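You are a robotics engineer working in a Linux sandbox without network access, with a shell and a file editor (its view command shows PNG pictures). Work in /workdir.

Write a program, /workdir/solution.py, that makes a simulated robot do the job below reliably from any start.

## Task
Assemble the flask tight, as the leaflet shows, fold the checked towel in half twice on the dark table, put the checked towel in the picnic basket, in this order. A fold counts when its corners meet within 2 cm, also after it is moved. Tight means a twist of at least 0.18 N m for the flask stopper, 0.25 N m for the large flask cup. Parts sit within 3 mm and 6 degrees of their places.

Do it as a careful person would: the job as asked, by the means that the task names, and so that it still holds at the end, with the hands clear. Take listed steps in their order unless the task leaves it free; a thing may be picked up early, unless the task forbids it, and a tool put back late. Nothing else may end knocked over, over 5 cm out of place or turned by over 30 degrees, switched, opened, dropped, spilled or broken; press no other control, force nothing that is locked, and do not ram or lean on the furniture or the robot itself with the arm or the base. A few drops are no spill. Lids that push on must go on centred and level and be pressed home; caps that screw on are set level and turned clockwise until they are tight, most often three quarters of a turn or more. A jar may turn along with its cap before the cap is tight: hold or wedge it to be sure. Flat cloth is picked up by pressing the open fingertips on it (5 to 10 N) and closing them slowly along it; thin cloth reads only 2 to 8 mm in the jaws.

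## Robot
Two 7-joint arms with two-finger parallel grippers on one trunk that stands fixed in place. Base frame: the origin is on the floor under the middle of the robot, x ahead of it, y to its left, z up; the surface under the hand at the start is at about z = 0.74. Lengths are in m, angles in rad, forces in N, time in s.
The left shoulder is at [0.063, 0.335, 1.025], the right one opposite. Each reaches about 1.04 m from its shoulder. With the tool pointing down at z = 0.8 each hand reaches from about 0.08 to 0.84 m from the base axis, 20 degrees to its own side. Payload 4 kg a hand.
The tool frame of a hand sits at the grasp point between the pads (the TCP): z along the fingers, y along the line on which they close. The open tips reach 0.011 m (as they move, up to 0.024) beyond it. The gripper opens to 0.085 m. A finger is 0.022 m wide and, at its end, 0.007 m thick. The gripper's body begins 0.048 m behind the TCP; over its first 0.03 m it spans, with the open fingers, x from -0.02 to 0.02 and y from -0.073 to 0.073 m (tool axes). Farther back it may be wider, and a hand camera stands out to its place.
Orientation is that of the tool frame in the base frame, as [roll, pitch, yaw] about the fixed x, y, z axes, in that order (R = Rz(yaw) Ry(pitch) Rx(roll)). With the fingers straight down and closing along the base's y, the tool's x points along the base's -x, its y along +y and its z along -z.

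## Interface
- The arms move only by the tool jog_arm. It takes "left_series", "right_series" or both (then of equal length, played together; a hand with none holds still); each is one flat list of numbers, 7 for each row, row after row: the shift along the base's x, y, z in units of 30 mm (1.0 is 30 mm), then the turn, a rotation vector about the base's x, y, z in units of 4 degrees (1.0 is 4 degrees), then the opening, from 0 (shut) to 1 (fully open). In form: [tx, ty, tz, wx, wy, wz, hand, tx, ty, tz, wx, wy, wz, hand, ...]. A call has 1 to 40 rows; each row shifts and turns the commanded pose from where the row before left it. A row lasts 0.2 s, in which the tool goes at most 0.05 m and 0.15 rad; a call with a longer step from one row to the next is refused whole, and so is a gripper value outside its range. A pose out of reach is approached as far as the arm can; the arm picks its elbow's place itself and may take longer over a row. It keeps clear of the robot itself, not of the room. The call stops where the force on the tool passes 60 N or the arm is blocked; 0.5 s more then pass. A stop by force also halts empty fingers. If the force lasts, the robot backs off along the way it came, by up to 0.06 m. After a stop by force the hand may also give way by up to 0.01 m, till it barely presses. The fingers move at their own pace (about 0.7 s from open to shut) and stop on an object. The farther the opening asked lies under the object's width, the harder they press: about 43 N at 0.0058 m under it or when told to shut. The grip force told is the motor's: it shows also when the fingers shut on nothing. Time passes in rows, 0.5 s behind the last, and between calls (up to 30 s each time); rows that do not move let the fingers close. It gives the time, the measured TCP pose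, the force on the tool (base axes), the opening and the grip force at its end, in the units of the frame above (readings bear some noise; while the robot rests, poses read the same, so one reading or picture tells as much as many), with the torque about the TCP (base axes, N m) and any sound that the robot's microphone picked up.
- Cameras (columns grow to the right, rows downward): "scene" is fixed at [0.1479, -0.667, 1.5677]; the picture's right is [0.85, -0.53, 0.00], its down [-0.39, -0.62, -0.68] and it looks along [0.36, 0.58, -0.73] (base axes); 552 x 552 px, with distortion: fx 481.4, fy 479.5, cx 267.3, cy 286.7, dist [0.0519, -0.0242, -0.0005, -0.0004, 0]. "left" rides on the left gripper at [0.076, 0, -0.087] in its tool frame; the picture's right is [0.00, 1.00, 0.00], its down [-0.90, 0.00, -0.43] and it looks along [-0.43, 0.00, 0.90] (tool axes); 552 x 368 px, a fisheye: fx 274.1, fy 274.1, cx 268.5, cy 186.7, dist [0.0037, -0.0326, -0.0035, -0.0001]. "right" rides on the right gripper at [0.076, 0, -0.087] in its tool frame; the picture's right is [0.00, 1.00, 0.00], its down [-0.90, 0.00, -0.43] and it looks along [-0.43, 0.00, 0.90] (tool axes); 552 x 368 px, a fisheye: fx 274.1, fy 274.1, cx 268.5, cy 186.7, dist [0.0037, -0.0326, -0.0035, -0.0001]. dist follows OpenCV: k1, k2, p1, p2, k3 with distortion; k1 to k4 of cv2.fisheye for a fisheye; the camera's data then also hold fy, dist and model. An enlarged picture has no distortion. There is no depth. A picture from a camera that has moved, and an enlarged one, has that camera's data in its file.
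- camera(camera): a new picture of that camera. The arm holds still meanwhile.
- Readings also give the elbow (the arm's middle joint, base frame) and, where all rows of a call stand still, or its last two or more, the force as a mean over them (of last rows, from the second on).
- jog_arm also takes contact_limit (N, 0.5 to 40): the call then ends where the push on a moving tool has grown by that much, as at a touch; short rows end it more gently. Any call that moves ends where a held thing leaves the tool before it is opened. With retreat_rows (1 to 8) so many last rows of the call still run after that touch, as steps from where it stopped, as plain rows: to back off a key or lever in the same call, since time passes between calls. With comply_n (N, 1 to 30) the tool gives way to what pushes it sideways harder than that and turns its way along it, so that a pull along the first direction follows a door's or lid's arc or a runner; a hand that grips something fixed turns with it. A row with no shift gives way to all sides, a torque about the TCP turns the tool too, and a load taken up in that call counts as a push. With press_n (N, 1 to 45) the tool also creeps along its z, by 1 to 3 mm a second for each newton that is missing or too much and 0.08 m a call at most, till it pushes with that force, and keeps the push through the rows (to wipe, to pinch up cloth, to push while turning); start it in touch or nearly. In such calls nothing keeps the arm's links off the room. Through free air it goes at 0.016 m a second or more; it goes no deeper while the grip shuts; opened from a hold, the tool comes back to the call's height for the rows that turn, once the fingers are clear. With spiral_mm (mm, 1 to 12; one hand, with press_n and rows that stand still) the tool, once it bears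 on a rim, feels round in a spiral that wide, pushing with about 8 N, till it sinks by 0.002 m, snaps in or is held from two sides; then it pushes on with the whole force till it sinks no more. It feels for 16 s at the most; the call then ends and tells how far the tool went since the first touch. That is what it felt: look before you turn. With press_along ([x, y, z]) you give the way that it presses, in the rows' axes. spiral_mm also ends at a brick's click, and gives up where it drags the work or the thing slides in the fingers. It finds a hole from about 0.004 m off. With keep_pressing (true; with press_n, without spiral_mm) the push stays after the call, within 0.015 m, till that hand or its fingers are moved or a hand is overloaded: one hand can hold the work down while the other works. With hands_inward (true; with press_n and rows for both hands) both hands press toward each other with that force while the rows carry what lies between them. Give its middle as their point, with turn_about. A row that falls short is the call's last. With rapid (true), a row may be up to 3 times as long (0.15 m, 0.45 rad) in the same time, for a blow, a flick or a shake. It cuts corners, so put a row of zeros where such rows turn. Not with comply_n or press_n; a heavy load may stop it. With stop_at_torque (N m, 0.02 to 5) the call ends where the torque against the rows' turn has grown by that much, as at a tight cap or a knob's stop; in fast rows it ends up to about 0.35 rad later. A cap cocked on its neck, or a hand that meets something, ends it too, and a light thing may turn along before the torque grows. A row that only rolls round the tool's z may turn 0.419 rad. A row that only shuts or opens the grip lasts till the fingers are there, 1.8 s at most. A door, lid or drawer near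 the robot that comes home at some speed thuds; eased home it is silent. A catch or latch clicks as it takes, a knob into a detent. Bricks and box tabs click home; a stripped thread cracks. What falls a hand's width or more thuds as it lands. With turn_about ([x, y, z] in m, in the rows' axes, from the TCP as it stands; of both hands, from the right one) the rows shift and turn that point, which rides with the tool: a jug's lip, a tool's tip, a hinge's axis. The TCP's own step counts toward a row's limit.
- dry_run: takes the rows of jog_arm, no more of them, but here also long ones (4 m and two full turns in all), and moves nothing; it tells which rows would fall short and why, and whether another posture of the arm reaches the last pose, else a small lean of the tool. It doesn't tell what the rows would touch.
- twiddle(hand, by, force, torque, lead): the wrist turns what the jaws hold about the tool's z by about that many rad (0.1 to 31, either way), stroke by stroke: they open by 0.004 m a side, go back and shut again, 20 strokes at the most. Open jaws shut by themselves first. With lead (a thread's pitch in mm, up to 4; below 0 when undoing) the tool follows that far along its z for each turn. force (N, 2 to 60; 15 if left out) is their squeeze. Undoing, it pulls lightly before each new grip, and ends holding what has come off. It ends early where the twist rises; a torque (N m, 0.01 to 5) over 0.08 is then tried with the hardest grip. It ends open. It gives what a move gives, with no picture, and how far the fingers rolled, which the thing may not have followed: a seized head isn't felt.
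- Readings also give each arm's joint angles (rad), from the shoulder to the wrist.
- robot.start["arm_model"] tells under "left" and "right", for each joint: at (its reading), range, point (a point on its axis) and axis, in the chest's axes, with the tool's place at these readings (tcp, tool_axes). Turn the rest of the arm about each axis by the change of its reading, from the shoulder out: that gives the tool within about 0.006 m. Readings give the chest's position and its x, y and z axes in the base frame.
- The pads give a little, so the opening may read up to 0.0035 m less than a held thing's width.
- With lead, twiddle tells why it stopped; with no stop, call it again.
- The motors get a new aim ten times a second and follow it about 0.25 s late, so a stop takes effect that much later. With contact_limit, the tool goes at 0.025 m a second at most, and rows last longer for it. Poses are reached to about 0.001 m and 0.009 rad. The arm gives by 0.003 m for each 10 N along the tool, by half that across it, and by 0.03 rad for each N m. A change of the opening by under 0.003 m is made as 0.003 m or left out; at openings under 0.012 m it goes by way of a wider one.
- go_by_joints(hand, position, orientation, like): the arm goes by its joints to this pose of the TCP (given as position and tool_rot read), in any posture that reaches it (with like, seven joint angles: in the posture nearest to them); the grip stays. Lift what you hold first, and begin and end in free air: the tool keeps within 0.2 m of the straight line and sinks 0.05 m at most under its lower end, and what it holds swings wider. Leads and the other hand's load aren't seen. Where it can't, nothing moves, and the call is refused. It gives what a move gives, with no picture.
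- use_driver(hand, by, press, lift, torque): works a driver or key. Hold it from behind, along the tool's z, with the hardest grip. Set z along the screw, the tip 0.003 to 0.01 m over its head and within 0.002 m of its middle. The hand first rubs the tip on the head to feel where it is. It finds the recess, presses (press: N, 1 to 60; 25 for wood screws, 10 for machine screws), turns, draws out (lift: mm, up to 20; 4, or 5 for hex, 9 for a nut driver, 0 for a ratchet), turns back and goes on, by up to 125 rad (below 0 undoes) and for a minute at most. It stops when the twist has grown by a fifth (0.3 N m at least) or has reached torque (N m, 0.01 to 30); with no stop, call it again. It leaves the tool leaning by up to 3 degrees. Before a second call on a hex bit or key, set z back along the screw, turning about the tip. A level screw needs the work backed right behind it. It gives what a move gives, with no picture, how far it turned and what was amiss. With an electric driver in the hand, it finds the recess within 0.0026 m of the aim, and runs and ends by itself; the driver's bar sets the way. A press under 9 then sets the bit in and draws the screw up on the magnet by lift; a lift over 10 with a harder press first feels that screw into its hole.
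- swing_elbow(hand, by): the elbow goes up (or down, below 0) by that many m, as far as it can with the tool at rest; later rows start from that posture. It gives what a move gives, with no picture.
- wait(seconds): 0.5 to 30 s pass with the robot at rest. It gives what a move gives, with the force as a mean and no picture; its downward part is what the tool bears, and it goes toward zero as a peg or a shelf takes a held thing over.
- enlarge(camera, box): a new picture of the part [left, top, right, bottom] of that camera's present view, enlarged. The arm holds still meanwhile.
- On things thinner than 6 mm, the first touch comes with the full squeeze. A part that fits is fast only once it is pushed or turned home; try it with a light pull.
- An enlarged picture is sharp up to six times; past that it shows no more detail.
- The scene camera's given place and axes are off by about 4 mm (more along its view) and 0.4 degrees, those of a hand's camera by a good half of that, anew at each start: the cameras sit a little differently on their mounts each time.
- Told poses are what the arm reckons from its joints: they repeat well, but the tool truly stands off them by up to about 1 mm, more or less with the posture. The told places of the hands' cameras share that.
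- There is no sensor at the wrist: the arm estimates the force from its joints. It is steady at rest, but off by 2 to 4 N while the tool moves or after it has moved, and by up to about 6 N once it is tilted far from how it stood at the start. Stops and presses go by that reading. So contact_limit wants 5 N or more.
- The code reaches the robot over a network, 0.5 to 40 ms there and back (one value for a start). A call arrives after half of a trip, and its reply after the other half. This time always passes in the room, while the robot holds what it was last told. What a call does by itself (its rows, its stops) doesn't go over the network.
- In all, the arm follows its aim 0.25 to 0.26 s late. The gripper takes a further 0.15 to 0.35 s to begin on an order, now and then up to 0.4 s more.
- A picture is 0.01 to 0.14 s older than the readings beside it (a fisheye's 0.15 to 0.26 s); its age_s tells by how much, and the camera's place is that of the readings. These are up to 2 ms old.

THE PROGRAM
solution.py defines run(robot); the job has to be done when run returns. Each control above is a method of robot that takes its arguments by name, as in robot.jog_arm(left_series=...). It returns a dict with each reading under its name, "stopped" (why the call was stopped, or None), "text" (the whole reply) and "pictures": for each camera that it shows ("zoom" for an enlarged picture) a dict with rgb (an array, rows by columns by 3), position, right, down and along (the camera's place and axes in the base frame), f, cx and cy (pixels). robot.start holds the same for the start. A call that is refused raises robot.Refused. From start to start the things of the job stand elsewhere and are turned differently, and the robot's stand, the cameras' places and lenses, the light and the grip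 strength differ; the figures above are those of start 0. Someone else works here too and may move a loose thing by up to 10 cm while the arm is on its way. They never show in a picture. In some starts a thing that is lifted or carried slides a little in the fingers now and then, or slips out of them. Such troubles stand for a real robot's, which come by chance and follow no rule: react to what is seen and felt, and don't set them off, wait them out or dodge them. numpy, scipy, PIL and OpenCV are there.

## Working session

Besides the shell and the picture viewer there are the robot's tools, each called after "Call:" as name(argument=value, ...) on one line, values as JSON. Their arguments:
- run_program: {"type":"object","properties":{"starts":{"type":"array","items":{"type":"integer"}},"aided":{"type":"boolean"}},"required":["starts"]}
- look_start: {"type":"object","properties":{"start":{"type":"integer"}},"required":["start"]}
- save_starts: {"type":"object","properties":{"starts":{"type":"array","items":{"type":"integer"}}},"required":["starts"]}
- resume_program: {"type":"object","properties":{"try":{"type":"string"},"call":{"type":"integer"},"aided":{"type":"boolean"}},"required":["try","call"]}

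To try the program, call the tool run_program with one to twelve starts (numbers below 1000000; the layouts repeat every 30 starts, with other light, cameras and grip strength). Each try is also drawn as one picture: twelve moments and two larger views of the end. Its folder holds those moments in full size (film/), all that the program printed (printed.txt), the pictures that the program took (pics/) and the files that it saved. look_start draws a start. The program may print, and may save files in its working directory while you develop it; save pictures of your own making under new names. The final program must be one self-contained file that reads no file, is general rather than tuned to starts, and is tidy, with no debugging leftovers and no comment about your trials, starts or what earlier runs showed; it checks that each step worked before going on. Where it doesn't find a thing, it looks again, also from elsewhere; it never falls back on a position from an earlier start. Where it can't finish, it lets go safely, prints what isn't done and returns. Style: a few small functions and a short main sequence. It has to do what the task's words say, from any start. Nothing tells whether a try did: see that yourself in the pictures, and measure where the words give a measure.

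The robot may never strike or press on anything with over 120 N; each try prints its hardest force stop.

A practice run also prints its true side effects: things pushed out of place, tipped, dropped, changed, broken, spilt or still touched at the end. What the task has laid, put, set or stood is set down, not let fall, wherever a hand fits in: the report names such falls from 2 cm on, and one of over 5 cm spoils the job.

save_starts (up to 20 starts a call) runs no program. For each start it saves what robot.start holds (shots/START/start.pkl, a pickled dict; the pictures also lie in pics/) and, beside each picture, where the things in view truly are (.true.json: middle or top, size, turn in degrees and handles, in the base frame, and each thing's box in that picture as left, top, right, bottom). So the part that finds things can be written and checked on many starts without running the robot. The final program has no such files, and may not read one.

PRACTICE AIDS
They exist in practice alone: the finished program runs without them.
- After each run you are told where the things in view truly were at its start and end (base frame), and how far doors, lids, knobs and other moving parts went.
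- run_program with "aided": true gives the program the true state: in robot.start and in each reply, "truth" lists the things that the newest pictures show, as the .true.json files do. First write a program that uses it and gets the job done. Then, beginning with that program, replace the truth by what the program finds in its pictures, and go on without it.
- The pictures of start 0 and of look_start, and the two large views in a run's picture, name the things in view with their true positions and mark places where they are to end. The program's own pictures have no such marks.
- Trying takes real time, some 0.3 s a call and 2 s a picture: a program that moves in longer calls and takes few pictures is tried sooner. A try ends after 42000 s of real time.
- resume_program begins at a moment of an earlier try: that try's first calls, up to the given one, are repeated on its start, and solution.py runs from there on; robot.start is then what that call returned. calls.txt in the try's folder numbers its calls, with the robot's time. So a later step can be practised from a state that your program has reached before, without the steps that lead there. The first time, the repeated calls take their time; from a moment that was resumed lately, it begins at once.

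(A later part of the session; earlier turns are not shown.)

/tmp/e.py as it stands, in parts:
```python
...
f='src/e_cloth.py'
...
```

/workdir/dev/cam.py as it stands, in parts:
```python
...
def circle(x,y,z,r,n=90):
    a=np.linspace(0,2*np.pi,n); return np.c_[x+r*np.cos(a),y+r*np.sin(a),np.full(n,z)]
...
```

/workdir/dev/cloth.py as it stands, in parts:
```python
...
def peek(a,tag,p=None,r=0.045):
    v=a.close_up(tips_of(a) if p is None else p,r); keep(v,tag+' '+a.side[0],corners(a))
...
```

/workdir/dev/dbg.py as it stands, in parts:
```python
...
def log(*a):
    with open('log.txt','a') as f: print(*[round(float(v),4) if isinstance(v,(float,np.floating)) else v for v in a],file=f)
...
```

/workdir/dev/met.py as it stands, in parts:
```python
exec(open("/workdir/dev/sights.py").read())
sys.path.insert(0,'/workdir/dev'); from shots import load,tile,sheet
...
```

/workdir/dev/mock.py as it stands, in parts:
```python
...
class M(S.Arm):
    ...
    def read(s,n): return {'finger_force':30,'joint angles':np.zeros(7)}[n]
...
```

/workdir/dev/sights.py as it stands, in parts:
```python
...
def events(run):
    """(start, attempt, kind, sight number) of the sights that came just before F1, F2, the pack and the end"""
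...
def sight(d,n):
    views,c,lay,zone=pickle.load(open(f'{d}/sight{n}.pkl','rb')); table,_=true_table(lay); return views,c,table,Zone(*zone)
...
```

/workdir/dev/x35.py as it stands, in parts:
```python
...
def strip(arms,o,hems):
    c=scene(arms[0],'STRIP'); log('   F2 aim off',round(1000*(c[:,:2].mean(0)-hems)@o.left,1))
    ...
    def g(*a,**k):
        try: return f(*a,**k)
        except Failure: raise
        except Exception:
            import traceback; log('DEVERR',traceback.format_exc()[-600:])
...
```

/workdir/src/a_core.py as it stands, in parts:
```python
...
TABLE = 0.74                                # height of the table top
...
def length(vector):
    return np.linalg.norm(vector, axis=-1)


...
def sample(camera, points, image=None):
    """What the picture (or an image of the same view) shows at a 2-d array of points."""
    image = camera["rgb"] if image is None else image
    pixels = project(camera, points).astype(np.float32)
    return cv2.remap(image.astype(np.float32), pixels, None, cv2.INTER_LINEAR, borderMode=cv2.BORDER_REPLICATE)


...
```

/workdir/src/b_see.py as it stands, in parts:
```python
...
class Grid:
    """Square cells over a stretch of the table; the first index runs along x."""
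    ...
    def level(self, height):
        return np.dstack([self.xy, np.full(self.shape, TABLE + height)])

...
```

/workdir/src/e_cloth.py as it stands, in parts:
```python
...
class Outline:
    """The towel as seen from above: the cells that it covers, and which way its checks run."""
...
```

```bash
cd /workdir; grep -v '^ *\(widths\|L \|R \)' runs/083_start126/log.txt | cut -c1-220 | awk '/ATTEMPT/{f=1} f' | head -150
```

```text
ATTEMPT 0 kind 1 t 571.7 real 1172
elbow reset left [-0.087  0.456 -0.717  1.295  0.29   1.497 -0.6  ]
elbow reset right [-0.056  0.442 -0.663  1.302  0.269  1.487 -0.581]
SIGHT 0 size [195. 250.] area 0.260 miss [27, 11, 13, 21] t 582.3 real 1182 [[508,-128,1],[524,-313,1],[484,-196,44],[456,-56,1]] open 0.25 
   !! 591.6 ['stopped in row 7 (right hand): the held thing left the tool; the commanded pose is now the measured one']
    lifted 50 l 0.0/19 r 0.0/19
    lifted 55 l 2.1/22 r 1.2/22
    lifted 62 r 2.1/23
    taut 0.520 l 2.1/22 r 2.1/22
elbow reset left [ 0.105  0.396 -0.375  1.318  0.14   1.459 -0.473]
SIGHT 1 size [230. 446.] area 0.514 miss [13, 12, 5, -3] t 652.7 real 1450 [[418,84,1],[598,-300,3],[398,-105,1],[683,180,20]] open 0.54 
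   !! 672.1 ['stopped in row 1 (left hand): the held thing left the tool; the commanded pose is now the measured one']
    lifted 50 l 3.9/4 r 3.9/22
    taut 0.205 l 2.4/23 r 3.9/22
elbow reset left [-0.206  0.531 -0.981  1.293  0.44   1.541 -0.726]
SIGHT 2 size [289. 430.] area 0.799 miss [4, 23, 7, 4] t 709.1 real 1701 [[361,-54,4],[388,242,1],[627,249,3],[612,-181,1]] open 0.79 
    lifted 50 l 2.7/23 r 0.0/19
    lifted 55 r 2.4/23
    taut 0.372 l 2.7/23 r 2.4/23
elbow reset left [ 0.141  0.389 -0.318  1.304  0.115  1.47  -0.447]
SIGHT 3 size [286. 439.] area 0.862 miss [6, 3, 0, 6] t 788.9 real 2079 [[380,-233,4],[351,200,1],[645,215,2],[578,-205,2]] open 0.86 
    lifted 50 l 3.9/22 r 2.4/22
    taut 0.354 l 2.4/19 r 2.4/21
elbow reset right [ 0.14   0.393 -0.333  1.304  0.127  1.47  -0.471]
SIGHT 4 size [292. 438.] area 0.910 miss [1, 1, 7, 7] t 837.5 real 2231 [[602,-210,11],[590,208,4],[337,219,13],[329,-211,8]] open 0.9 
    stripe [2.8 3.6 6.5]
    corner 1 l miss 0.6 true z, off (array([4.]), array([22.]))
    corner 2 r miss 6.1 true z, off (array([11.]), array([16.]))
    corner 3 l miss 3.4 true z, off (array([13.]), array([3.]))
    corner 4 l miss 3.4 true z, off (array([13.]), array([3.]))
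    stroked l 28.8/1
   CRIMP 1 -1 l n 0 z 13 seen 17 -> 7 moved [-6.  0.]
    corner 5 l miss 1.3 true z, off (array([7.]), array([1.]))
    stroked l 25.2/1
   CRIMP 2 -1 l n 1 z 7 seen 12 -> 1 moved [-7. -6.]
    corner 6 l miss 3.6 true z, off (array([1.]), array([3.]))
   CRIMP none -1 l z 1 seen 10
calibrate right [ 0.4528 -0.144   0.0012 -0.0002] [0.0009]
    corner 7 r miss 1.8 true z, off (array([9.]), array([2.]))
    corner 8 r miss 2.2 true z, off (array([9.]), array([2.]))
    stroked r 34.5/2
   CRIMP 0 -1 r n 0 z 9 seen 6 -> 7 moved [-5.  2.]
    corner 9 r miss 2.9 true z, off (array([7.]), array([2.]))
    stroked r 28.5/1
   CRIMP 1 -1 r n 1 z 7 seen 6 -> 9 moved [-2.  2.]
    corner 10 r miss 4.5 true z, off (array([9.]), array([4.]))
    stroked r 24.9/2
   CRIMP 2 -1 r n 2 z 9 seen 7 -> 6 moved [-3. -5.]
elbow reset right [-0.007  0.422 -0.564  1.307  0.213  1.471 -0.534]
SIGHT 5 size [286. 436.] area 0.914 miss [9, 4, 3, 6] t 959.3 real 2392 [[584,-203,6],[582,218,4],[324,226,1],[316,-206,6]] open 0.89 
    stripe [1.8 1.6 4.4]
    corner 11 l miss 1.1 true z, off (array([1.]), array([4.]))
    corner 12 r miss 1.4 true z, off (array([6.]), array([1.]))
FLAT t 968.1 real 2399 [[584,-203,6],[582,218,4],[324,226,1],[316,-206,6]] open 0.89 
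   F1 aim [np.float64(-3.0), np.float64(3.3)]
    lifted 41 l 2.4/22 r 2.4/23
elbow reset left [-0.07   0.44  -0.672  1.321  0.265  1.47  -0.583]
elbow reset right [ 0.077  0.4   -0.421  1.318  0.155  1.456 -0.485]
SIGHT 6 size [160. 440.] area 0.509 miss [6, 0, 1, 4] t 1015.0 real 2539 [[419,-219,2],[416,214,1],[420,217,10],[416,-216,10]] open 0.52 
RESULT t 1015.0 real 2540 [[419,-219,2],[416,214,1],[420,217,10],[416,-216,10]] open 0.52 
   max gap xy 436 xyz 436 pairs [9, 10, 433, 433]
    fits [0.0035 0.01  ] 1.0171 skew 0.0
    stripe [-0.5]
STRIP t 1015.0 real 2540 [[419,-219,2],[416,214,1],[420,217,10],[416,-216,10]] open 0.52 
   F2 aim off -0.5
    lifted 46 l 3.9/22
    clamped l 3.9/23 r 3.9/23
   d:clamped t 1038.5 real 2634 [[449,-188,1],[443,184,1],[446,186,9],[446,-186,8]] open 0.41 
   turned t 1045.2 real 2682 [[482,-125,47],[473,-114,47],[451,-127,54],[498,-124,55]] open 0.06 
   F2 laid t 1052.8 real 2741 [[351,-51,4],[351,-51,6],[351,-51,12],[356,-54,1]] open 0.24 
elbow reset right [-0.328  0.73  -1.429  1.297  0.726  1.679 -0.953]
SIGHT 7 size [220. 162.] area 0.258 miss [3, 3, 4, 3] t 1069.7 real 2772 [[352,-51,4],[351,-51,6],[351,-51,11],[356,-53,1]] open 0.25 
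RESULT t 1069.7 real 2773 [[352,-51,4],[351,-51,6],[351,-51,11],[356,-53,1]] open 0.25 
   max gap xy 5 xyz 11 pairs [5, 5, 2, 11]
    fits [0.005  0.0055] 1.0326 skew 0.0
    corner 13 r miss 2.7 true z, off (array([ 4.,  6., 11.,  1.]), array([3., 2., 2., 7.]))
    corner 14 r miss 3.0 true z, off (array([], dtype=float64), array([], dtype=float64))
    corner 15 r miss 1.1 true z, off (array([], dtype=float64), array([], dtype=float64))
   GAP 15.9 level 11.4 L 217.6 W 156.8 miss 2.7 height 13.0
    flap 0.036
    drift 0.9956 -13 1
   pushed 14 t 1109.0 real 2817 [[338,-49,4],[338,-49,6],[338,-49,12],[343,-52,1]] open 0.24 
    drift 0.996 -28 2
   pushed -14 t 1110.9 real 2829 [[310,-47,3],[310,-47,5],[310,-47,11],[314,-49,0]] open 0.24 
    drift 0.9846 -20 2
   pushed -34 t 1112.7 real 2839 [[298,-47,-14],[294,-46,-9],[291,-47,-2],[305,-49,-15]] open 0.24 
    clamped r 5.1/23
   lifted t 1146.8 real 2947 [[391,-33,302],[397,-35,304],[416,-43,309],[387,40,251]] open 0.06 
basket [ 0.5963 -0.4538 -0.0907] [ 0.5821 -0.4531 -0.0873] [0.1334 0.1922 0.0274 0.224 ]
   in basket t 1158.8 real 3027 [[673,-392,47],[674,-386,47],[668,-385,51],[685,-395,25]] open 0.23 
elbow reset right [-0.597  0.731 -0.93   0.934  0.572  1.689 -0.117]
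SIGHT 8 size [227. 163.] area 0.270 miss [3, 0, 6, 5] t 1172.4 real 3049 [[700,-393,11],[697,-385,14],[698,-386,16],[692,-388,6]] open 0.26 
    inside 1.0
RESULT t 1172.4 real 3050 [[700,-393,11],[697,-385,14],[698,-386,16],[692,-388,6]] open 0.26 
   max gap xy 9 xyz 12 pairs [11, 2, 9, 12]
    fits [0.0122 0.0063] 1.0792 skew -0.1008
    corner 16 r miss 3.0 true z, off (array([11., 14., 16.,  6.]), array([8., 2., 1., 8.]))
    corner 17 r miss 2.2 true z, off (array([], dtype=float64), array([], dtype=float64))
    corner 18 r miss 4.9 true z, off (array([], dtype=float64), array([], dtype=float64))
   GAP 14.5 level 11.8 L 216.1 W 161.0 miss 3.0 height 11.0
    flap 0.035
SUCCESS 1188.0 3064
REDO done
ATTEMPT 1 kind 0 t 1188.0 real 3064
SIGHT 9 size [227. 163.] area 0.269 miss [4, 2, 5, 4] t 1192.3 real 3068 [[700,-393,11],[697,-385,14],[698,-386,16],[692,-388,6]] open 0.26 
    lifted 50 r 2.4/23
elbow reset left [-0.038  0.435 -0.625  1.3    0.246  1.484 -0.56 ]
elbow reset right [ 0.112  0.393 -0.368  1.332  0.138  1.452 -0.475]
SIGHT 10 size [149. 488.] area 0.356 miss [-8, 11, 6, 10] t 1253.4 real 3334 [[486,-201,8],[485,25,2],[469,289,4],[454,-59,1]] open 0.37 
    lifted 50 l 2.7/23 r 2.4/23
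    taut 0.434 l 2.7/23 r 2.4/23
SIGHT 11 size [210. 508.] area 0.444 miss [2, 11, -12, -9] t 1302.9 real 3546 [[617,-206,1],[444,128,1],[563,302,1],[423,-15,10]] open 0.45 
    lifted 50 l 3.6/6 r 3.3/3
    taut 0.390 l 3.3/6 r 3.3/3
elbow reset left [-0.014  0.429 -0.583  1.293  0.229  1.487 -0.546]
elbow reset right [ 0.131  0.387 -0.339  1.312  0.126  1.463 -0.456]
SIGHT 12 size [271. 433.] area 0.824 miss [-2, 4, 4, 5] t 1370.8 real 3826 [[345,-190,4],[384,241,1],[592,218,2],[574,-197,8]] open 0.81 
    stroked l 85.5/0
    stroked l 85.5/0
    stroked l 85.5/2
    stroked r 85.5/0
    stroked r 85.2/0
    stroked r 85.2/1
SIGHT 13 size [268. 436.] area 0.843 miss [3, 3, 2, 6] t 1424.0 real 3942 [[350,-171,3],[378,263,1],[601,244,21],[578,-178,8]] open 0.83 
    stripe [-2.7 -2.5  0.5]
    corner 19 l miss 2.6 true z, off (array([21.]), array([32.]))
    corner 20 r miss 3.8 true z, off (array([8.]), array([37.]))
    corner 21 l miss 1.7 true z, off (array([1.]), array([1.]))
    corner 22 l miss 1.1 true z, off (array([1.]), array([1.]))
   CRIMP none -1 l z 1 seen 7
    corner 23 r miss 0.9 true z, off (array([3.]), array([2.]))
    corner 24 r miss 0.9 true z, off (array([3.]), array([2.]))
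   CRIMP none -1 r z 3 seen 8
SIGHT 14 size [268. 437.] area 0.842 miss [3, 3, 4, 6] t 1452.5 real 3970 [[350,-171,3],[378,263,1],[601,244,21],[578,-178,8]] open 0.83 
    stripe [-2.1 -2.7  0.5]
    corner 25 l miss 1.7 true z, off (array([1.]), array([1.]))
    corner 26 r miss 0.9 true z, off (array([3.]), array([2.]))
FLAT t 1461.0 real 3978 [[350,-171,3],[378,263,1],[601,244,21],[578,-178,8]] open 0.83 
   F1 aim [np.float64(-2.9), np.float64(-1.9)]
    lifted 41 l 2.4/23 r 2.7/23
elbow reset left [-0.11   0.457 -0.75   1.318  0.304  1.482 -0.618]
SIGHT 15 size [158. 442.] area 0.503 miss [3, 2, 1, 10] t 1510.3 real 4149 [[420,-221,3],[415,215,2],[420,213,1],[424,-221,3]] open 0.51 
RESULT t 1510.3 real 4150 [[420,-221,3],[415,215,2],[420,213,1],[424,-221,3]] open 0.51 
   max gap xy 436 xyz 436 pairs [4, 5, 436, 434]
    fits [0.0015 0.012 ] 1.005 skew 0.0
    stripe [-0.3]
STRIP t 1510.3 real 4150 [[420,-221,3],[415,215,2],[420,213,1],[424,-221,3]] open 0.51 
   F2 aim off -3.2
    lifted 46 l 3.9/23
    clamped l 3.9/23 r 3.9/23
```

```bash
cd /workdir; cat > /tmp/z3.py <<'E'
import glob,re,json,sys,numpy as np
np.set_printoptions(linewidth=200)
run=sys.argv[1]
for d in sorted(glob.glob('runs/%s_start*'%run)):
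    row=None
    for l in open(d+'/log.txt'):
        if l.startswith('ATTEMPT'):
            if row: print(row)
            w=l.split(); t0=float(w[5]); row='%s.%s k%s'%(d[14:],w[1],w[3]); order=None; ns=0
        if row is None: continue
        if l.startswith('SIGHT'): ns+=1
        m=re.match(r'(FLAT|STRIP|RESULT) t ([\d.]+) .*? (\[\[.*\]\])',l)
        if m and m[1]!='STRIP':
            c=np.array(json.loads(m[3]))
            if m[1]=='FLAT':
                i=np.argsort(c[:,0]); n=sorted(i[:2],key=lambda k:-c[k,1]); f=sorted(i[2:],key=lambda k:-c[k,1]); order=n+f
                row+=' n%d %ds flat%s'%(ns,float(m[2])-t0,str(c[order,2].tolist()).replace(' ',''))
            else:
                dd=c[:,None]-c; g=np.linalg.norm(dd,axis=-1); gx=np.linalg.norm(dd[...,:2],axis=-1)
                z=str(c[order,2].tolist()).replace(' ','')
                if g.max()>300: row+=' | S%s %d %d'%(z,g[order[0],order[2]],g[order[1],order[3]])
                else: row+=' | %s xy %d G %d'%(z,gx.max(),g.max())
        m=re.match(r'\s+F2 aim off (\S+)',l)
        if m: row+=' aim '+m[1]
        m=re.match(r'\s+GAP (\S+) level (\S+) .* height (\S+)',l)
        if m: row+=' est %.0f(l%.0f,h%.0f)'%tuple(map(float,m.groups()))
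        m=re.match(r'\s+flap (\S+)',l)
        if m and float(m[1])>0.08: row+=' FLAP'
        m=re.match(r'\s+clamped r (\S+)/',l)
        if m: row+=' cl'+m[1]
        if l.startswith('REDO'): row+=' >> '+l[5:].strip()[-22:]
        if l.startswith(('DEVERR','REFUSED')): row+=' '+l.strip()[:40]
    if row: print(row)
E
python3 /tmp/z3.py 083
```

```text
120.0 k0 n6 362s flat[3,1,4,1] | S[8,2,4,1] 5 2 aim -3.7 | [9,1,3,3] xy 66 G 66 >> second fold don't meet
120.1 k1 n9 365s flat[5,1,17,13] | S[5,1,1,1] 6 7 aim -5.1 | [7,8,1,5] xy 70 G 70 >> second fold don't meet
120.2 k0 n6 230s flat[4,11,25,29] | S[6,12,1,1] 5 11 aim -3.9 | [11,1,4,3] xy 10 G 12 est 17(l14,h12) cl4.3 | [20,6,8,10] xy 94 G 95 >> l folded in the basket
120.3 k1
121.0 k0 n9 480s flat[1,2,3,4] | S[2,4,1,1] 3 3 aim 0.7 | [1,10,2,6] xy 9 G 11 est 16(l16,h8) cl4.9 | [11,18,11,15] xy 12 G 14 >> l folded in the basket
121.1 k1 n13 935s flat[7,16,8,9] | S[8,20,3,4] 7 20 aim 0.4 | [1,26,6,9] xy 34 G 42 est 41(l41,h6) >> second fold don't meet
121.2 k0
122.0 k1 n7 320s flat[1,1,26,4] | S[5,2,2,1] 8 2 aim -0.3 | [9,4,6,2] xy 12 G 12 est 18(l18,h9) cl14.4 >> he towel's four layers
122.1 k0 n6 257s flat[2,1,1,18] | S[9,3,7,1] 7 2 aim -0.1 | [11,4,8,12] xy 44 G 44 >> second fold don't meet
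122.2 k1 n9 475s flat[11,3,21,8] | S[10,7,4,2] 6 7 aim -1.4 | [12,1,4,2] xy 68 G 68 >> second fold don't meet
122.3 k0 n6 217s flat[1,1,9,4] | S[3,1,3,1] 2 21 aim -1.4 | [8,6,8,5] xy 21 G 21 est 24(l24,h5) >> second fold don't meet
125.0 k0 n16 880s flat[2,1,1,1] | S[13,3,10,1] 5 5 aim -2.0 | [16,1,15,1] xy 47 G 49 >> second fold don't meet
125.1 k1 n9 426s flat[1,1,2,17] | S[1,2,1,1] 6 10 aim -1.9 | [10,5,7,6] xy 7 G 8 est 14(l13,h10) cl10.5 >> he towel's four layers
125.2 k0
126.0 k1 n6 396s flat[1,6,4,6] | S[10,10,1,2] 10 9 aim -0.5 | [11,1,6,4] xy 5 G 11 est 16(l11,h13) cl5.1 | [16,6,14,11] xy 9 G 11 est 14(l12,h11) >> done
126.1 k0 n6 273s flat[1,3,21,8] | S[2,3,1,3] 5 4 aim -3.2 | [6,1,4,1] xy 15 G 15 est 14(l12,h10) cl4.8 | [10,6,9,6] xy 8 G 9 est 11(l9,h8) >> done
126.2 k1
127.0 k1 n13 717s flat[1,1,9,17] | S[8,3,6,2] 3 13 aim 1.2 | [9,1,7,5] xy 27 G 27 est 38(l38,h5) >> second fold don't meet
127.1 k0 n6 199s flat[1,0,12,12] | S[3,3,1,2] 3 11 aim -2.5 | [10,13,8,11] xy 30 G 30 est 31(l31,h14) >> second fold don't meet
127.2 k1 n5 247s flat[1,1,12,19] | S[18,6,12,5] 9 4 aim -3.4 | [21,2,17,2] xy 10 G 21 est 24(l16,h20) >> second fold don't meet
127.3 k0
129.0 k0 n13 653s flat[1,1,16,15] | S[2,3,1,1] 3 10 aim -1.0 | [4,1,3,2] xy 9 G 10 est 19(l16,h14) >> second fold don't meet
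129.1 k1 n5 237s flat[1,1,16,16] | S[2,5,1,1] 1 10 aim 0.9 | [4,1,3,2] xy 9 G 10 est 19(l17,h13) >> second fold don't meet
129.2 k0 n6 240s flat[1,1,9,24] | S[3,2,1,1] 4 1 aim 0.9 | [9,5,7,5] xy 11 G 11 est 21(l16,h16) >> second fold don't meet
129.3 k1 n4 142s flat[1,1,13,14] | S[1,3,1,1] 6 8 aim -0.7 | [8,1,8,6] xy 10 G 10 est 20(l19,h12) >> second fold don't meet
129.4 k0
131.0 k1 n17 939s flat[1,16,25,18] | S[3,18,2,5] 3 14 aim -4.3 | [5,1,5,2] xy 11 G 11 est 15(l15,h5) cl4.5 | [6,6,8,6] xy 95 G 95 est 18(l18,h8) >> done
131.1 k0 n8 475s flat[4,1,14,17] | S[10,7,5,4] 5 4 aim -2.4 | [15,1,8,1] xy 16 G 19 est 17(l16,h11) cl6.0 | [30,6,18,7] xy 35 G 35 est 27(l14,h24) >> l folded in the basket
132.0 k0 n10 708s flat[1,14,18,12] | S[2,16,1,1] 2 16 aim -0.5 | [5,1,3,1] xy 8 G 8 est 16(l11,h13) cl4.7 | [12,6,9,7] xy 7 G 7 >> l folded in the basket
132.1 k1 n5 234s flat[3,14,19,14] | S[5,16,1,1] 4 16 aim -1.1 | [8,1,3,2] xy 7 G 7 est 17(l14,h13) cl4.3 | [17,6,9,8] xy 5 G 11 >> l folded in the basket
132.2 k0
135.0 k1 n8 480s flat[1,1,8,18] | S[3,2,1,1] 5 3 aim -0.4 | [6,1,4,1] xy 11 G 11 est 18(l18,h7) cl11.5 >> he towel's four layers
135.1 k0 n9 388s flat[1,3,20,14] | S[5,12,4,1] 6 11 aim -0.9 | [11,1,7,16] xy 27 G 28 >> second fold don't meet
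135.2 k1 n11 596s flat[9,1,11,17] | S[9,7,1,1] 9 8 aim -1.4 | [14,1,3,3] xy 12 G 18 est 22(l11,h20) >> second fold don't meet
142.0 k1 n5 289s flat[0,8,1,1] | S[6,14,4,8] 2 6 aim -1.0 | [7,1,8,1] xy 9 G 10 est 19(l19,h8) >> second fold don't meet
142.1 k0 n5 249s flat[9,8,8,26] | S[10,15,1,1] 9 14 aim -1.6 | [15,1,4,3] xy 5 G 14 est 15(l13,h11) cl14.4 >> he towel's four layers
142.2 k1 n8 348s flat[3,4,11,16] | S[9,8,1,1] 8 10 aim -0.9 | [10,1,3,10] xy 35 G 35 est 37(l37,h4) >> second fold don't meet
142.3 k0
149.0 k0 n13 889s flat[1,2,1,1] | S[7,4,5,1] 2 5 aim 0.6 | [2,16,2,13] xy 16 G 21 >> second fold don't meet
149.1 k1
```

```bash
cd /workdir; cat runs/083_start*/log.txt | grep CRIMP | grep -v none | sed 's/  */ /g' | sort -k2,3 -s | awk '{print $2,$3,$4,$6,$8"("$10")->"$12,$14,$15,$16}' | tr -d '[].' | paste - - - - | column -t -s$'\t' | cut -c1-200; cat runs/083_start*/log.txt | grep "CRIMP none -1" | awk '{printf "%s/%s ",$6,$8}'
```

```text
3/4 1/2 1/8 4/4 1/1 2/33 4/5 1/5 1/33 2/8 1/4 3/2 1/8 1/6 2/7 1/3 1/6 1/3 1/10 1/7 3/8 -16/5 1/4 1/7 2/8 0/10 1/3 1/19 1/12 1/8 1/9 1/9 1/10 1/7 1/9 1/7 1/3 -20/0 -55/33 4/2 1/5 1/10 1/8 1/6 3/11 1/5 1/9 1/6 1/14 3/3 3/4 1/3 1/5 2/9 4/4 1/13 2/3 bash: column: command not found
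```

```bash
cd /workdir; cat runs/083_start*/log.txt | grep CRIMP | grep -v none | sed 's/  */ /g' | sort -k2,3 -s | awk '{print $2,$3,$4,"n"$6,$8"("$10")->"$12,$14,$15,$16}' | tr -d '[].' | paste - - - - - | cut -c1-200
```

```text
0 -1 l n0 7(6)->8 -18 5 	0 -1 r n0 11(9)->9 -10 1 	0 -1 l n1 5(4)->7 -5 0 	0 -1 r n1 20(2)->20 -14 2 	0 -1 l n1 6(5)->7 -8 0 
0 -1 r n1 18(2)->17 -7 2 	0 -1 l n1 6(5)->4 -5 -1 	0 -1 r n2 16(2)->16 -17 6 	0 -1 l n0 1(13)->2 -1 -2 	0 -1 l n1 10(12)->11 -2 2 
0 -1 l n0 14(7)->6 -10 1 	0 -1 r n0 1(3)->1 -10 2 	0 -1 r n0 9(6)->7 -5 2 	0 -1 l n1 18(4)->15 -29 9 	0 -1 r n1 10(33)->8 -4 -2 
0 -1 l n1 17(7)->54 -3 -0 	0 -1 r n1 5(8)->-16 -13 7 	0 -1 l n0 12(5)->12 1 2 	0 -1 r n0 8(33)->8 0 0 	0 -1 l n0 1(8)->1 -13 2 
0 -1 r n0 16(4)->16 -7 3 	0 -1 l n0 -21(0)->-20 1 1 	0 -1 l n1 5(1)->4 2 0 	0 -1 r n1 28(5)->28 -7 3 	0 -1 r n0 14(8)->14 -2 1 
0 -1 l n0 1(6)->1 -4 1 	0 -1 r n2 13(7)->46 -5 -0 	0 -1 r n2 14(7)->14 -6 4 	0 -1 l n2 5(9)->3 -10 1 	0 -1 r n0 1(4)->1 -2 0 
0 -1 l n2 10(13)->9 -2 0 	0 -1 l n1 9(15)->10 -11 3 	0 -1 r n0 13(5)->8 -10 3 	0 -1 l n0 6(4)->8 2 2 	0 -1 r n0 13(11)->9 -6 -0 
0 -1 l n0 5(10)->2 -1 -0 	0 1 r n1 18(nan)->18 0 0 	0 1 l n1 20(nan)->21 -13 2 	0 1 r n2 17(nan)->17 0 0 	0 1 r n2 17(nan)->17 0 0 
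0 1 r n0 19(nan)->19 0 0 	0 1 r n0 16(nan)->16 -1 1 	0 1 l n0 14(nan)->5 -9 2 	0 1 r n0 24(nan)->24 0 0 	0 1 l n1 16(nan)->12 -11 2 
0 1 r n1 11(nan)->11 0 0 	0 1 l n0 20(nan)->20 0 0 	0 1 l n2 16(nan)->16 0 0 	0 1 l n2 19(nan)->19 0 0 	0 1 l n2 7(nan)->7 -3 3 
0 1 l n1 15(nan)->13 -5 -1 	0 1 r n1 17(nan)->17 0 0 	0 1 l n2 52(nan)->11 -9 -1 	0 1 r n1 16(nan)->16 0 0 	1 -1 l n0 1(3)->3 -17 4 
1 -1 l n1 8(7)->5 -25 5 	1 -1 r n1 9(4)->8 -9 3 	1 -1 l n2 7(4)->6 -3 1 	1 -1 r n2 20(6)->2 -24 4 	1 -1 l n2 7(6)->7 -2 1 
1 -1 r n2 17(1)->18 -16 4 	1 -1 r n0 17(1)->16 1 3 	1 -1 r n0 1(6)->1 -1 -3 	1 -1 l n2 11(13)->9 -2 1 	1 -1 l n1 6(7)->2 -1 -0 
1 -1 l n0 13(17)->7 -6 0 	1 -1 r n1 7(6)->9 -2 2 	1 -1 l n2 15(4)->6 -9 1 	1 -1 r n2 8(13)->8 -1 1 	1 -1 l n2 18(4)->19 -5 5 
1 -1 l n0 6(5)->1 -13 4 	1 -1 l n1 12(4)->12 -2 2 	1 -1 r n1 8(10)->7 -3 2 	1 -1 l n0 1(12)->1 -12 2 	1 -1 r n0 1(9)->1 -2 -5 
1 -1 r n1 16(3)->16 -1 1 	1 -1 r n0 -55(33)->-55 0 0 	1 -1 r n0 1(5)->1 -4 2 	1 -1 l n0 1(8)->1 -2 0 	1 -1 r n2 28(6)->28 -2 2 
1 -1 r n1 14(8)->14 -0 2 	1 -1 r n0 14(7)->14 -1 2 	1 -1 r n0 14(6)->14 -4 3 	1 -1 l n0 4(0)->6 -2 -1 	1 -1 r n0 1(4)->1 3 1 
1 -1 l n0 13(12)->12 -7 3 	1 -1 r n0 10(8)->3 -1 -0 	1 -1 l n2 10(12)->9 -5 3 	1 -1 r n1 8(5)->6 -4 0 	1 -1 l n1 8(2)->5 0 1 
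1 -1 r n1 9(27)->9 -6 4 	1 -1 r n0 2(3)->4 -2 0 	1 1 r n2 18(nan)->18 0 0 	1 1 l n2 21(nan)->20 -1 1 	1 1 r n0 17(nan)->17 0 0 
1 1 r n0 17(nan)->17 0 0 	1 1 r n1 19(nan)->19 0 0 	1 1 r n1 16(nan)->16 -6 1 	1 1 l n1 5(nan)->6 -3 2 	1 1 r n1 24(nan)->24 0 0 
1 1 l n2 12(nan)->5 -1 -1 	1 1 r n2 11(nan)->11 0 0 	1 1 l n1 20(nan)->20 0 0 	1 1 l n0 16(nan)->16 0 0 	1 1 l n0 19(nan)->19 0 0 
1 1 l n0 8(nan)->7 -2 -1 	1 1 l n2 13(nan)->11 -6 -2 	1 1 r n2 17(nan)->17 0 0 	1 1 l n0 16(nan)->6 -4 -9 	1 1 r n2 16(nan)->16 0 0 
2 -1 r n0 1(2)->1 -8 -8 	2 -1 l n2 5(5)->5 -6 -8 	2 -1 r n2 8(4)->11 -4 -7 	2 -1 l n0 8(5)->5 -5 -6 	2 -1 r n0 21(1)->20 -3 -1 
2 -1 l n0 9(5)->6 -3 -3 	2 -1 r n0 18(1)->18 -1 -1 	2 -1 l n0 9(5)->6 -4 -3 	2 -1 r n1 16(2)->16 -2 -4 	2 -1 l n0 11(13)->10 -4 -5 
2 -1 l n0 1(5)->1 -11 -10 	2 -1 l n1 7(12)->1 -7 -6 	2 -1 r n2 9(7)->6 -3 -5 	2 -1 l n0 18(3)->18 -0 1 	2 -1 r n0 12(33)->10 -0 -3 
2 -1 l n0 17(5)->17 2 2 	2 -1 r n0 5(5)->5 -10 -10 	2 -1 r n0 1(8)->1 -5 -7 	2 -1 l n2 12(5)->12 1 2 	2 -1 r n2 7(33)->7 0 0 
2 -1 r n0 1(9)->1  2 -1	2 -1 r n2 16(2)->16 -5 -1 	2 -1 l n0 14(3)->5 -2 2 	2 -1 r n0 28(4)->28 -3 -1 	2 -1 l n0 1(8)->1 -7 -7 
2 -1 r n2 14(9)->14 -1 -1 	2 -1 r n1 14(8)->13 -2 -3 	2 -1 r n1 14(7)->14 -3 -2 	2 -1 l n1 6(33)->5 0 0 	2 -1 l n0 1(9)->1 -2 -2 
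2 -1 l n1 12(11)->10 -3 -3 	2 -1 l n0 12(13)->9 -7 -5 	2 -1 r n2 6(4)->8 -3 -5 	2 -1 l n2 5(4)->9 -2 0 	2 -1 r n2 9(7)->8 -12 -12 
2 1 r n0 18(nan)->18 0 0 	2 1 l n0 24(nan)->20 -11 -13 	2 1 r n1 17(nan)->17 0 0 	2 1 r n1 17(nan)->17 0 0 	2 1 r n2 19(nan)->19 0 0 
2 1 r n2 16(nan)->16 0 0 	2 1 l n2 6(nan)->9 -14 -11 	2 1 r n2 24(nan)->24 0 0 	2 1 l n0 16(nan)->16 0 0 	2 1 r n0 11(nan)->11 0 0 
2 1 l n2 20(nan)->20 0 0 	2 1 l n1 16(nan)->16 0 0 	2 1 l n1 19(nan)->19 0 0 	2 1 l n1 7(nan)->7 -4 -4 	2 1 l n0 17(nan)->15 -11 6 
2 1 r n0 17(nan)->17 0 0 	2 1 l n0 5(nan)->1  -0 -13	2 1 l n1 6(nan)->52 -2 -3 	2 1 r n0 16(nan)->16 0 0 	
```

```bash
cd /workdir; for s in 120:2 131:0 131:1 122:0 125:1 135:0 142:1 121:0 132:0 132:1; do echo "== $s"; awk -v k=${s#*:} '/^ATTEMPT/{f=($2==k)} f' runs/083_start${s%:*}/log.txt | awk '/flap/{g=1} g' | grep -E 'pushed -[23]|clamped|lifted t|in basket|RESULT|fits|inside|GAP|!!' | cut -c1-150 | sed 's/ real [0-9]*//; s/ open.*//; s/  */ /g'; done
```

```text
== 120:2
 pushed -29 t 1982.4 [[337,-28,0],[348,-25,-12],[338,-19,-12],[340,-25,-9]]
 clamped r 4.3/40
 lifted t 2015.9 [[450,-20,306],[415,29,266],[430,5,299],[439,-8,301]]
 in basket t 2028.0 [[635,-318,58],[595,-372,6],[658,-337,36],[655,-325,40]]
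 inside 1.0
RESULT t 2040.6 [[665,-310,20],[594,-372,6],[669,-326,10],[666,-314,8]]
 fits [0.0243 0.0092] 1.1 skew -0.1419
== 131:0
 pushed -23 t 1751.7 [[298,-35,-6],[295,-43,-1],[299,-46,1],[304,-42,-10]]
 pushed -33 t 1753.0 [[297,-35,-19],[291,-43,-15],[295,-46,-12],[303,-41,-21]]
 clamped r 4.5/32
 lifted t 1779.4 [[381,-5,296],[386,-21,303],[390,-19,295],[393,43,257]]
 in basket t 1791.4 [[653,-412,44],[650,-397,47],[646,-395,35],[599,-455,6]]
 inside 1.0
RESULT t 1804.8 [[669,-400,6],[667,-388,8],[656,-386,6],[599,-455,6]]
 fits [0.0115 0.0078] 1.0665 skew -0.0169
 GAP 18.2 level 18.2 L 220.6 W 162.2 miss 4.3 height 8.0
== 131:1
 pushed -3 t 2430.7 [[324,-57,1],[319,-45,15],[315,-47,9],[314,-44,-1]]
 pushed -36 t 2432.7 [[302,-58,-17],[290,-47,-8],[288,-47,-16],[300,-42,-26]]
 clamped r 6.0/16
 lifted t 2470.9 [[378,-36,280],[406,-31,314],[389,-34,300],[388,-18,289]]
 in basket t 2483.1 [[664,-410,9],[643,-422,61],[665,-429,30],[659,-433,18]]
 inside 1.0
RESULT t 2497.4 [[666,-398,6],[670,-409,30],[677,-408,18],[666,-433,7]]
 fits [0.0144 0.0041] 1.0217 skew -0.0862
 GAP 26.6 level 14.3 L 213.2 W 154.8 miss 6.5 height 24.0
== 122:0
 pushed -34 t 1118.8 [[298,-60,-10],[293,-52,-6],[290,-49,-9],[295,-51,-17]]
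 clamped r 14.4/20
== 125:1
 pushed -36 t 2175.0 [[296,-59,-17],[295,-55,-16],[293,-61,-8],[301,-60,-13]]
 clamped r 10.5/32
== 135:0
 pushed -35 t 1312.8 [[351,-55,-19],[343,-47,-17],[342,-49,-21],[346,-44,-21]]
 clamped r 11.5/24
== 142:1
 pushed -35 t 1482.9 [[395,-54,-14],[394,-58,-12],[389,-56,-2],[411,-56,-21]]
 clamped r 14.4/25
== 121:0
 pushed -28 t 1363.9 [[253,119,6],[259,125,0],[256,122,1],[249,122,3]]
 clamped r 4.9/25
 lifted t 1391.4 [[389,115,300],[361,118,283],[370,121,291],[374,119,300]]
 in basket t 1403.8 [[563,-768,47],[589,-774,28],[581,-773,38],[575,-770,47]]
 inside 1.0
RESULT t 1417.6 [[603,-770,18],[596,-780,11],[601,-775,11],[605,-773,15]]
 fits [0.0311 0.0038] 1.1076 skew -0.0428
== 132:0
 pushed -24 t 1447.8 [[255,-71,6],[262,-74,-1],[256,-72,1],[255,-69,2]]
 pushed -32 t 1449.2 [[248,-70,-1],[262,-71,-12],[251,-71,-7],[250,-68,-6]]
 clamped r 4.7/21
 lifted t 1475.8 [[399,-65,299],[362,-68,275],[386,-70,292],[385,-63,297]]
 in basket t 1487.7 [[570,-290,46],[589,-298,14],[582,-291,38],[581,-294,40]]
 inside 1.0
RESULT t 1502.3 [[595,-287,12],[590,-288,6],[596,-287,7],[597,-289,9]]
 fits [0.0319 0.004 ] 1.0801 skew 0.1651
== 132:1
 pushed -30 t 1882.4 [[249,-62,5],[262,-61,-13],[251,-64,-6],[248,-61,-3]]
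 clamped r 4.3/35
 lifted t 1908.7 [[410,-51,300],[364,-58,277],[386,-62,295],[385,-56,299]]
 in basket t 1920.3 [[568,-303,53],[586,-310,12],[585,-301,37],[582,-303,37]]
 inside 1.0
RESULT t 1934.8 [[591,-294,17],[589,-297,6],[594,-295,8],[592,-297,9]]
 fits [0.03 0.0053] 1.0975 skew 0.1171
```

```bash
cd /workdir; cat dev/cloth.py; cat dev/sights.py dev/shots.py; ls runs/083_start122 | grep -v corner | tr '\n' ' '; python3 -c "
from PIL import Image
print(Image.open('runs/083_start122/peek.png').size)"
```

```text
import time as _t, pickle
T0=_t.time()
def tw(a,tag=''):
    t=tru(a,'checked towel')
    if t is None: log(tag,'no truth'); return None
    c=np.array(t['own_corners']); log(tag,'t',a.readings['clock'],'real',round(_t.time()-T0),str(np.round((c-[0,0,TABLE])*1000).astype(int).tolist()).replace(' ',''),'open',t['lies_open'],{k:v for k,v in t.items() if k not in('centre','own_corners','lies_open','top_z')} or ''); return c
def scene(a,tag=''):
    a.call('camera',camera='scene'); return tw(a,tag)
def arms_of(robot):
    R=dict(robot.start); return Arm(robot,'left',R),Arm(robot,'right',R)
def which(a):
    a.call('camera',camera='scene'); b=tru(a,'picnic basket')['top']
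    return min(LAYOUTS,key=lambda s:length(np.array(LAYOUTS[s]['basket'][:2])-b[:2]))
def true_table(s):
    Y=LAYOUTS[s]; cx,cy=Y['table']; t=Table.__new__(Table); t.grid=g=Grid((0.1,-1.1),(1.05,0.95),0.005); x,y=np.moveaxis(g.xy,-1,0)
    t.front,t.back=cx-0.26,cx+0.25; t.top=(abs(x-cx)<0.26)&(abs(y-cy)<1); t.parts={p.name:p for p in (FLASK,*PARTS)}
    t.tall=(x>Y['leaf'][0]-0.0725)&(abs(y-Y['leaf'][1])<0.21)|(x>cx+0.08)&(y>cy+0.2)
    b=Y['basket']; t.clutter=t.tall|(y>cy+0.11)
    t.to_tall,t.to_clutter=t.distances(t.tall),t.distances(t.clutter); t.things={}; t.walls=t.tall&False; t.set_basket((np.array(b[:2]),np.radians(b[2]+90)))
    depth=Y['leaf'][0]-0.0725-t.front
    zone=Zone(t.front,t.front+min(depth,0.355),float(np.clip(0,b[1]+0.125+0.26,cy+0.11-0.3)))
    return t,zone
def prelude(arms):
    """set the loose parts down along the back of the table, by their true places"""
    s=which(arms[0]); Y=LAYOUTS[s]; cx,cy=Y['table']; table,zone=true_table(s); log('layout',s,Y['table'],zone)
    play({a:a.line([0.42,a.aim[1],1.15]) for a in arms})
    for a in arms: a.swing(*rest_pose(a))
    byname={p.name:p for p in (FLASK,*PARTS)}; gone=set()
    def update():
        for n,p in byname.items():
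            t=tru(arms[0],n)
            if t and n not in gone: table.things[n]=Thing(np.array(t['centre'][:2]),p)
    for n,xy in Y['parts'].items(): table.things[n]=Thing(np.array(xy),byname[n])
    arms[0].call('camera',camera='scene'); update()
    global locate
    def locate(arm,table,name):
        arm.picture(); update(); return table.things[name]
    inside=lambda xy:(xy[...,0]<table.front+0.38)&(xy[...,1]<zone.y+0.4)
    for k in range(14):
        todo=[n for n,t in table.things.items() if inside(t.xy)]
        if not todo: break
        n=min(todo,key=lambda n:-table.things[n].xy[1]-0.3*(n==FLASK.name))
        xy=table.grid.xy[::2,::2].reshape(-1,2); xy=xy[~inside(xy)&(table.grid.lookup(table.to_clutter,xy)>0.03)&(xy[:,0]<table.back-0.03)&(xy[:,0]>table.front+0.03)&(table.apart(xy,[n])>0.068)]
        xy=xy[np.argsort(-xy[:,0]-0.3*xy[:,1])]
        try: move(arms,table,n,xy)
        except Failure as f:
            log('prelude',f)
            for a in arms:
                if a.load: a.go(at([table.front-0.06,a.aim[1]],0.2),(0,0,0)); let_go(a)
            if not isinstance(f,Mishap): table.things.pop(n,None); gone.add(n)
            else: arms[0].picture(); update()
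    for a in arms: rest(a,table)
    log('prelude done',arms[0].readings['clock'],round(_t.time()-T0),{n:t.xy for n,t in table.things.items()})
    return s,table,zone
PK=[]
def keep(v,tag,c=None):
    im=np.ascontiguousarray(v['rgb'][...,::-1]); s=300/max(im.shape[:2]); im=cv2.resize(im,None,fx=s,fy=s,interpolation=cv2.INTER_AREA); o=np.zeros((300,300,3),np.uint8); o[:im.shape[0],:im.shape[1]]=im
    if c is not None:
        for k,q in enumerate(project(v,c)*s):
            if np.all(np.abs(q)<1000): cv2.circle(o,(int(q[0]),int(q[1])),4,(255,0,0),1); cv2.putText(o,str(k),(int(q[0])+5,int(q[1])),0,0.45,(255,0,0),1)
    cv2.putText(o,tag,(3,14),0,0.5,(0,255,0),1); PK.append(o)
    t=PK+[o*0]*(-len(PK)%4); cv2.imwrite('peek.png',np.vstack([np.hstack(t[i:i+4]) for i in range(0,len(t),4)]))
def corners(a):
    t=tru(a,'checked towel'); return None if t is None else np.array(t['own_corners'])
def peek(a,tag,p=None,r=0.045):
    v=a.close_up(tips_of(a) if p is None else p,r); keep(v,tag+' '+a.side[0],corners(a))
def peek_scene(a,tag,p,r=0.3):
    cam=a.call('camera',camera='scene')['pictures']['scene']; c=corners(a); q=project(cam,p); w=r*cam['f']/length(p-cam['position'])
    v=a.call('enlarge',camera='scene',box=[int(x) for x in np.clip([q[0]-w,q[1]-w,q[0]+w,q[1]+w],0,552)])['pictures']['zoom']; keep(v,tag,c)

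V={}; N=[0]
def rel(arms,tag): return scene(list(arms)[0],'   '+tag)
def st(arms,tag): log('   ',tag,*[f"{a.side[0]} {1000*a.opening:.1f}/{float(a.read('finger_force')):.0f}" for a in arms])
def draw(views,o,c=None):
    g=o.grid; P=g.level(0.003); im=np.where((g.xy[...,1]>o.centre[1])[...,None],sample(views[0],P),sample(views[-1],P))[...,::-1].astype(np.uint8)
    im[o.mask&~morph(o.mask,cv2.MORPH_ERODE,1)]=(0,255,0); im=im[::-1,::-1].copy(); px=lambda p:tuple(int(v) for v in (np.array(g.shape)-1-(p[:2]-g.low)/g.pitch)[::-1])
    for p in o.vertices: cv2.circle(im,px(p),2,(0,0,255),-1)
    for k,p in enumerate([] if c is None else c): cv2.circle(im,px(p),3,(255,0,0),1); cv2.putText(im,str(k),(px(p)[0]+5,px(p)[1]),0,0.4,(255,0,0),1)
    m=int(np.clip(px(o.centre)[0],150,im.shape[1]-150)); V['grid']=g,m; return im[20:240,m-150:m+150].copy()
def record(arms,views,table,zone,o):
    c=corners(arms[-1]); tw(arms[-1],'SIGHT %d size %s area %.3f miss %s'%(N[0],np.round(o.size*1000),o.area/LONG/SHORT,[round(1000*o.corner(e,b)[1]) for e in (-1,1) for b in (1,-1)]))
    pickle.dump((views,c,V.get('layout'),tuple(zone)[:3],zone.ground is WICKER),open('sight%d.pkl'%N[0],'wb')); cv2.imwrite('sight%d.png'%N[0],draw(views,o,c)); N[0]+=1
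def mark(points):
    f='sight%d.png'%(N[0]-1); im=cv2.imread(f); g,m=V['grid']
    for p in points:
        q=(np.array(g.shape)-1-(p[:2]-g.low)/g.pitch)[::-1]-[m-150,20]; cv2.drawMarker(im,(int(q[0]),int(q[1])),(255,0,255),cv2.MARKER_TILTED_CROSS,8,2)
    cv2.imwrite(f,im)
def resumed(robot):
    arms=arms_of(robot); s=which(arms[0]); table,zone=true_table(s); V['layout']=s; return arms,s,table,zone
def gaps(a):
    c=scene(a,'RESULT'); d=c[:,None]-c; log('   max gap xy %.0f xyz %.0f'%(1000*length(d[...,:2]).max(),1000*length(d).max()),'pairs',[round(1000*length(c[i]-c[j])) for i,j in((0,3),(1,2),(0,1),(3,2))])

def begin(arms):
    V['layout']=s=which(arms[0]) if 'truth' in arms[0].readings else 0; log('layout',s,LAYOUTS[s]['table'])
def miss(arm,name,xy,first=False):
    if first: return np.round(1000*(xy[:2]-LAYOUTS[V['layout']]['parts'][name])).astype(int)
    t=tru(arm,name); return None if t is None else (np.round(1000*(xy[:2]-t['centre'][:2]),1),t.get('tilt'))
import sys,glob,pickle,re,numpy as np,cv2
for f in ('a_core','b_see','c_table','d_flask','e_cloth','f_towel'): exec(open(f'/workdir/src/{f}.py').read())
for f in ('layouts','cloth'): exec(open(f'/workdir/dev/{f}.py').read())
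def log(*a): pass
np.set_printoptions(precision=1,suppress=True,linewidth=200)
def events(run):
    """(start, attempt, kind, sight number) of the sights that came just before F1, F2, the pack and the end"""
    for d in sorted(glob.glob(f'/workdir/runs/{run}_start*')):
        n=k=None; results=0; seen=set()
        for l in open(d+'/log.txt'):
            if l.startswith('ATTEMPT'): k=int(l.split()[1]); results=0
            m=re.match(r'SIGHT (\d+)',l)
            if m: n=int(m[1])
            if l.startswith('FLAT'): yield d,k,'flat',n
            if l.startswith('RESULT') and results<3: yield d,k,('strip','packet','basket')[results],n; results+=1
def sight(d,n):
    views,c,lay,zone=pickle.load(open(f'{d}/sight{n}.pkl','rb')); table,_=true_table(lay); return views,c,table,Zone(*zone)
import time as _t
import sys,glob,pickle,numpy as np,cv2
exec(open('/workdir/src/a_core.py').read()); exec(open('/workdir/src/b_see.py').read()); V={}
def load(pat,run='080'):
    out=[]
    for f in sorted(glob.glob(f'/workdir/runs/{run}_start*/shot_{pat}.pkl')):
        v,c,xy,lay=pickle.load(open(f,'rb')); out.append((f.split('start')[1].replace('/shot_','.')[:-4],v,c,np.array(xy)))
    return out
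def level(v,xy,r=0.036,pitch=0.0003,z=0.004):
    g=Grid(xy[:2]-r,xy[:2]+r,pitch); return g,sample(v,g.level(z))
def tile(name,v,c,xy,r=0.036,n=240,z=0.004,marks=()):
    g,im=level(v,xy,r,2*r/n,z); im=np.clip(im*(150/np.percentile(im,70)).clip(0.7,2.5),0,255).astype(np.uint8)[:n,:n][::-1,::-1,::-1].copy()
    px=lambda p:tuple(int(round(t)) for t in (n-1-(np.array(p[:2])-g.low)/g.pitch)[::-1])
    if c is not None:
        for k,p in enumerate(c):
            o=v['position']; q=o+(p-o)*(o[2]-TABLE-z)/(o[2]-p[2])
            cv2.circle(im,px(q),4,(255,0,0),1); cv2.putText(im,'%d:%d'%(k,round(1000*(p[2]-TABLE))),(px(q)[0]+5,px(q)[1]-3),0,0.38,(255,0,0),1)
    for p in marks: cv2.drawMarker(im,px(p),(0,255,0),cv2.MARKER_CROSS,9,1)
    cv2.putText(im,name,(3,12),0,0.42,(0,255,0),1); return im
def sheet(ts,w=6,f='/tmp/m.png'):
    ts=ts+[ts[0]*0]*(-len(ts)%w); cv2.imwrite(f,np.vstack([np.hstack(ts[i:i+w]) for i in range(0,len(ts),w)]))
if __name__=='__main__':
    S=load(sys.argv[1]); a,b=(int(x) for x in sys.argv[2].split(':')) if len(sys.argv)>2 else (0,24)
    print(len(S)); sheet([tile(*s) for s in S[a:b]])
calls.txt film film.png log.txt peek.png pics printed.txt sight0.pkl sight0.png sight1.pkl sight1.png sight10.pkl sight10.png sight11.pkl sight11.png sight12.pkl sight12.png sight13.pkl sight13.png sight14.pkl sight14.png sight15.pkl sight15.png sight16.pkl sight16.png sight17.pkl sight17.png sight18.pkl sight18.png sight19.pkl sight19.png sight2.pkl sight2.png sight20.pkl sight20.png sight21.pkl sight21.png sight22.pkl sight22.png sight23.pkl sight23.png sight24.pkl sight24.png sight25.pkl sight25.png sight26.pkl sight26.png sight27.pkl sight27.png sight28.pkl sight28.png sight29.pkl sight29.png sight3.pkl sight3.png sight30.pkl sight30.png sight31.pkl sight31.png sight32.pkl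 sight32.png sight33.pkl sight33.png sight34.pkl sight34.png sight35.pkl sight35.png sight4.pkl sight4.png sight5.pkl sight5.png sight6.pkl sight6.png sight7.pkl sight7.png sight8.pkl sight8.png sight9.pkl sight9.png solution.py survey.pkl survey2.pkl top11.pkl top47.pkl (1200, 600)
```

```bash
cd /workdir; sed -i 's/views,c,lay,zone=pickle.load(open(f.{d}\/sight{n}.pkl.,.rb.)); table,_=true_table(lay); return views,c,table,Zone(\*zone)/views,c,lay,zone,w=pickle.load(open(f"{d}\/sight{n}.pkl","rb")); table,_=true_table(lay); return views,c,table,Zone(*zone,WICKER if w else WOOD)/' dev/sights.py; tail -3 dev/sights.py
cat > /tmp/s1.py <<'E'
exec(open('/workdir/dev/sights.py').read())
def crop(views,c,name,n=300,r=0.15,vi=None,ctr=None):
    m=np.median(c[:,:2],0) if ctr is None else ctr
    g=Grid(m-r,m+r,2*r/n); P=g.level(0.004)
    v=min(views,key=lambda v:length(v['position'][:2]-m)) if vi is None else views[vi]
    im=sample(v,P)[:n,:n]; im=np.clip(im*(150/np.percentile(im,80)).clip(0.7,2.5),0,255).astype(np.uint8)[::-1,::-1,::-1].copy()
    px=lambda p:tuple(int(round(t)) for t in (n-1-(np.array(p[:2])-g.low)/g.pitch)[::-1])
    for k,p in enumerate(c): cv2.circle(im,px(p),3,(255,0,0),1); cv2.putText(im,'%d:%d'%(k,round(1000*(p[2]-TABLE))),(px(p)[0]+5,px(p)[1]-3+6*k),0,0.38,(255,0,0),1)
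    cv2.putText(im,name,(3,12),0,0.45,(0,255,0),1); return im
def sheet(ts,w=4,f='/tmp/m.png'):
    ts=ts+[ts[0]*0]*(-len(ts)%w); cv2.imwrite(f,np.vstack([np.hstack(ts[i:i+w]) for i in range(0,len(ts),w)]))
if __name__=='__main__':
    ts=[]
    for d,k,kind,n in events('083'):
        if kind=='packet':
            views,c,table,zone=sight(d,n)
            if length(c[:,None]-c).max()>0.02:
                o=Outline(views,table,zone); ts.append(crop(views,c,'%s.%d'%(d[-3:],k),ctr=o.centre))
    sheet(ts,5)
E
python3 /tmp/s1.py
```

```text
def sight(d,n):
    views,c,lay,zone,w=pickle.load(open(f"{d}/sight{n}.pkl","rb")); table,_=true_table(lay); return views,c,table,Zone(*zone,WICKER if w else WOOD)
import time as _t
```

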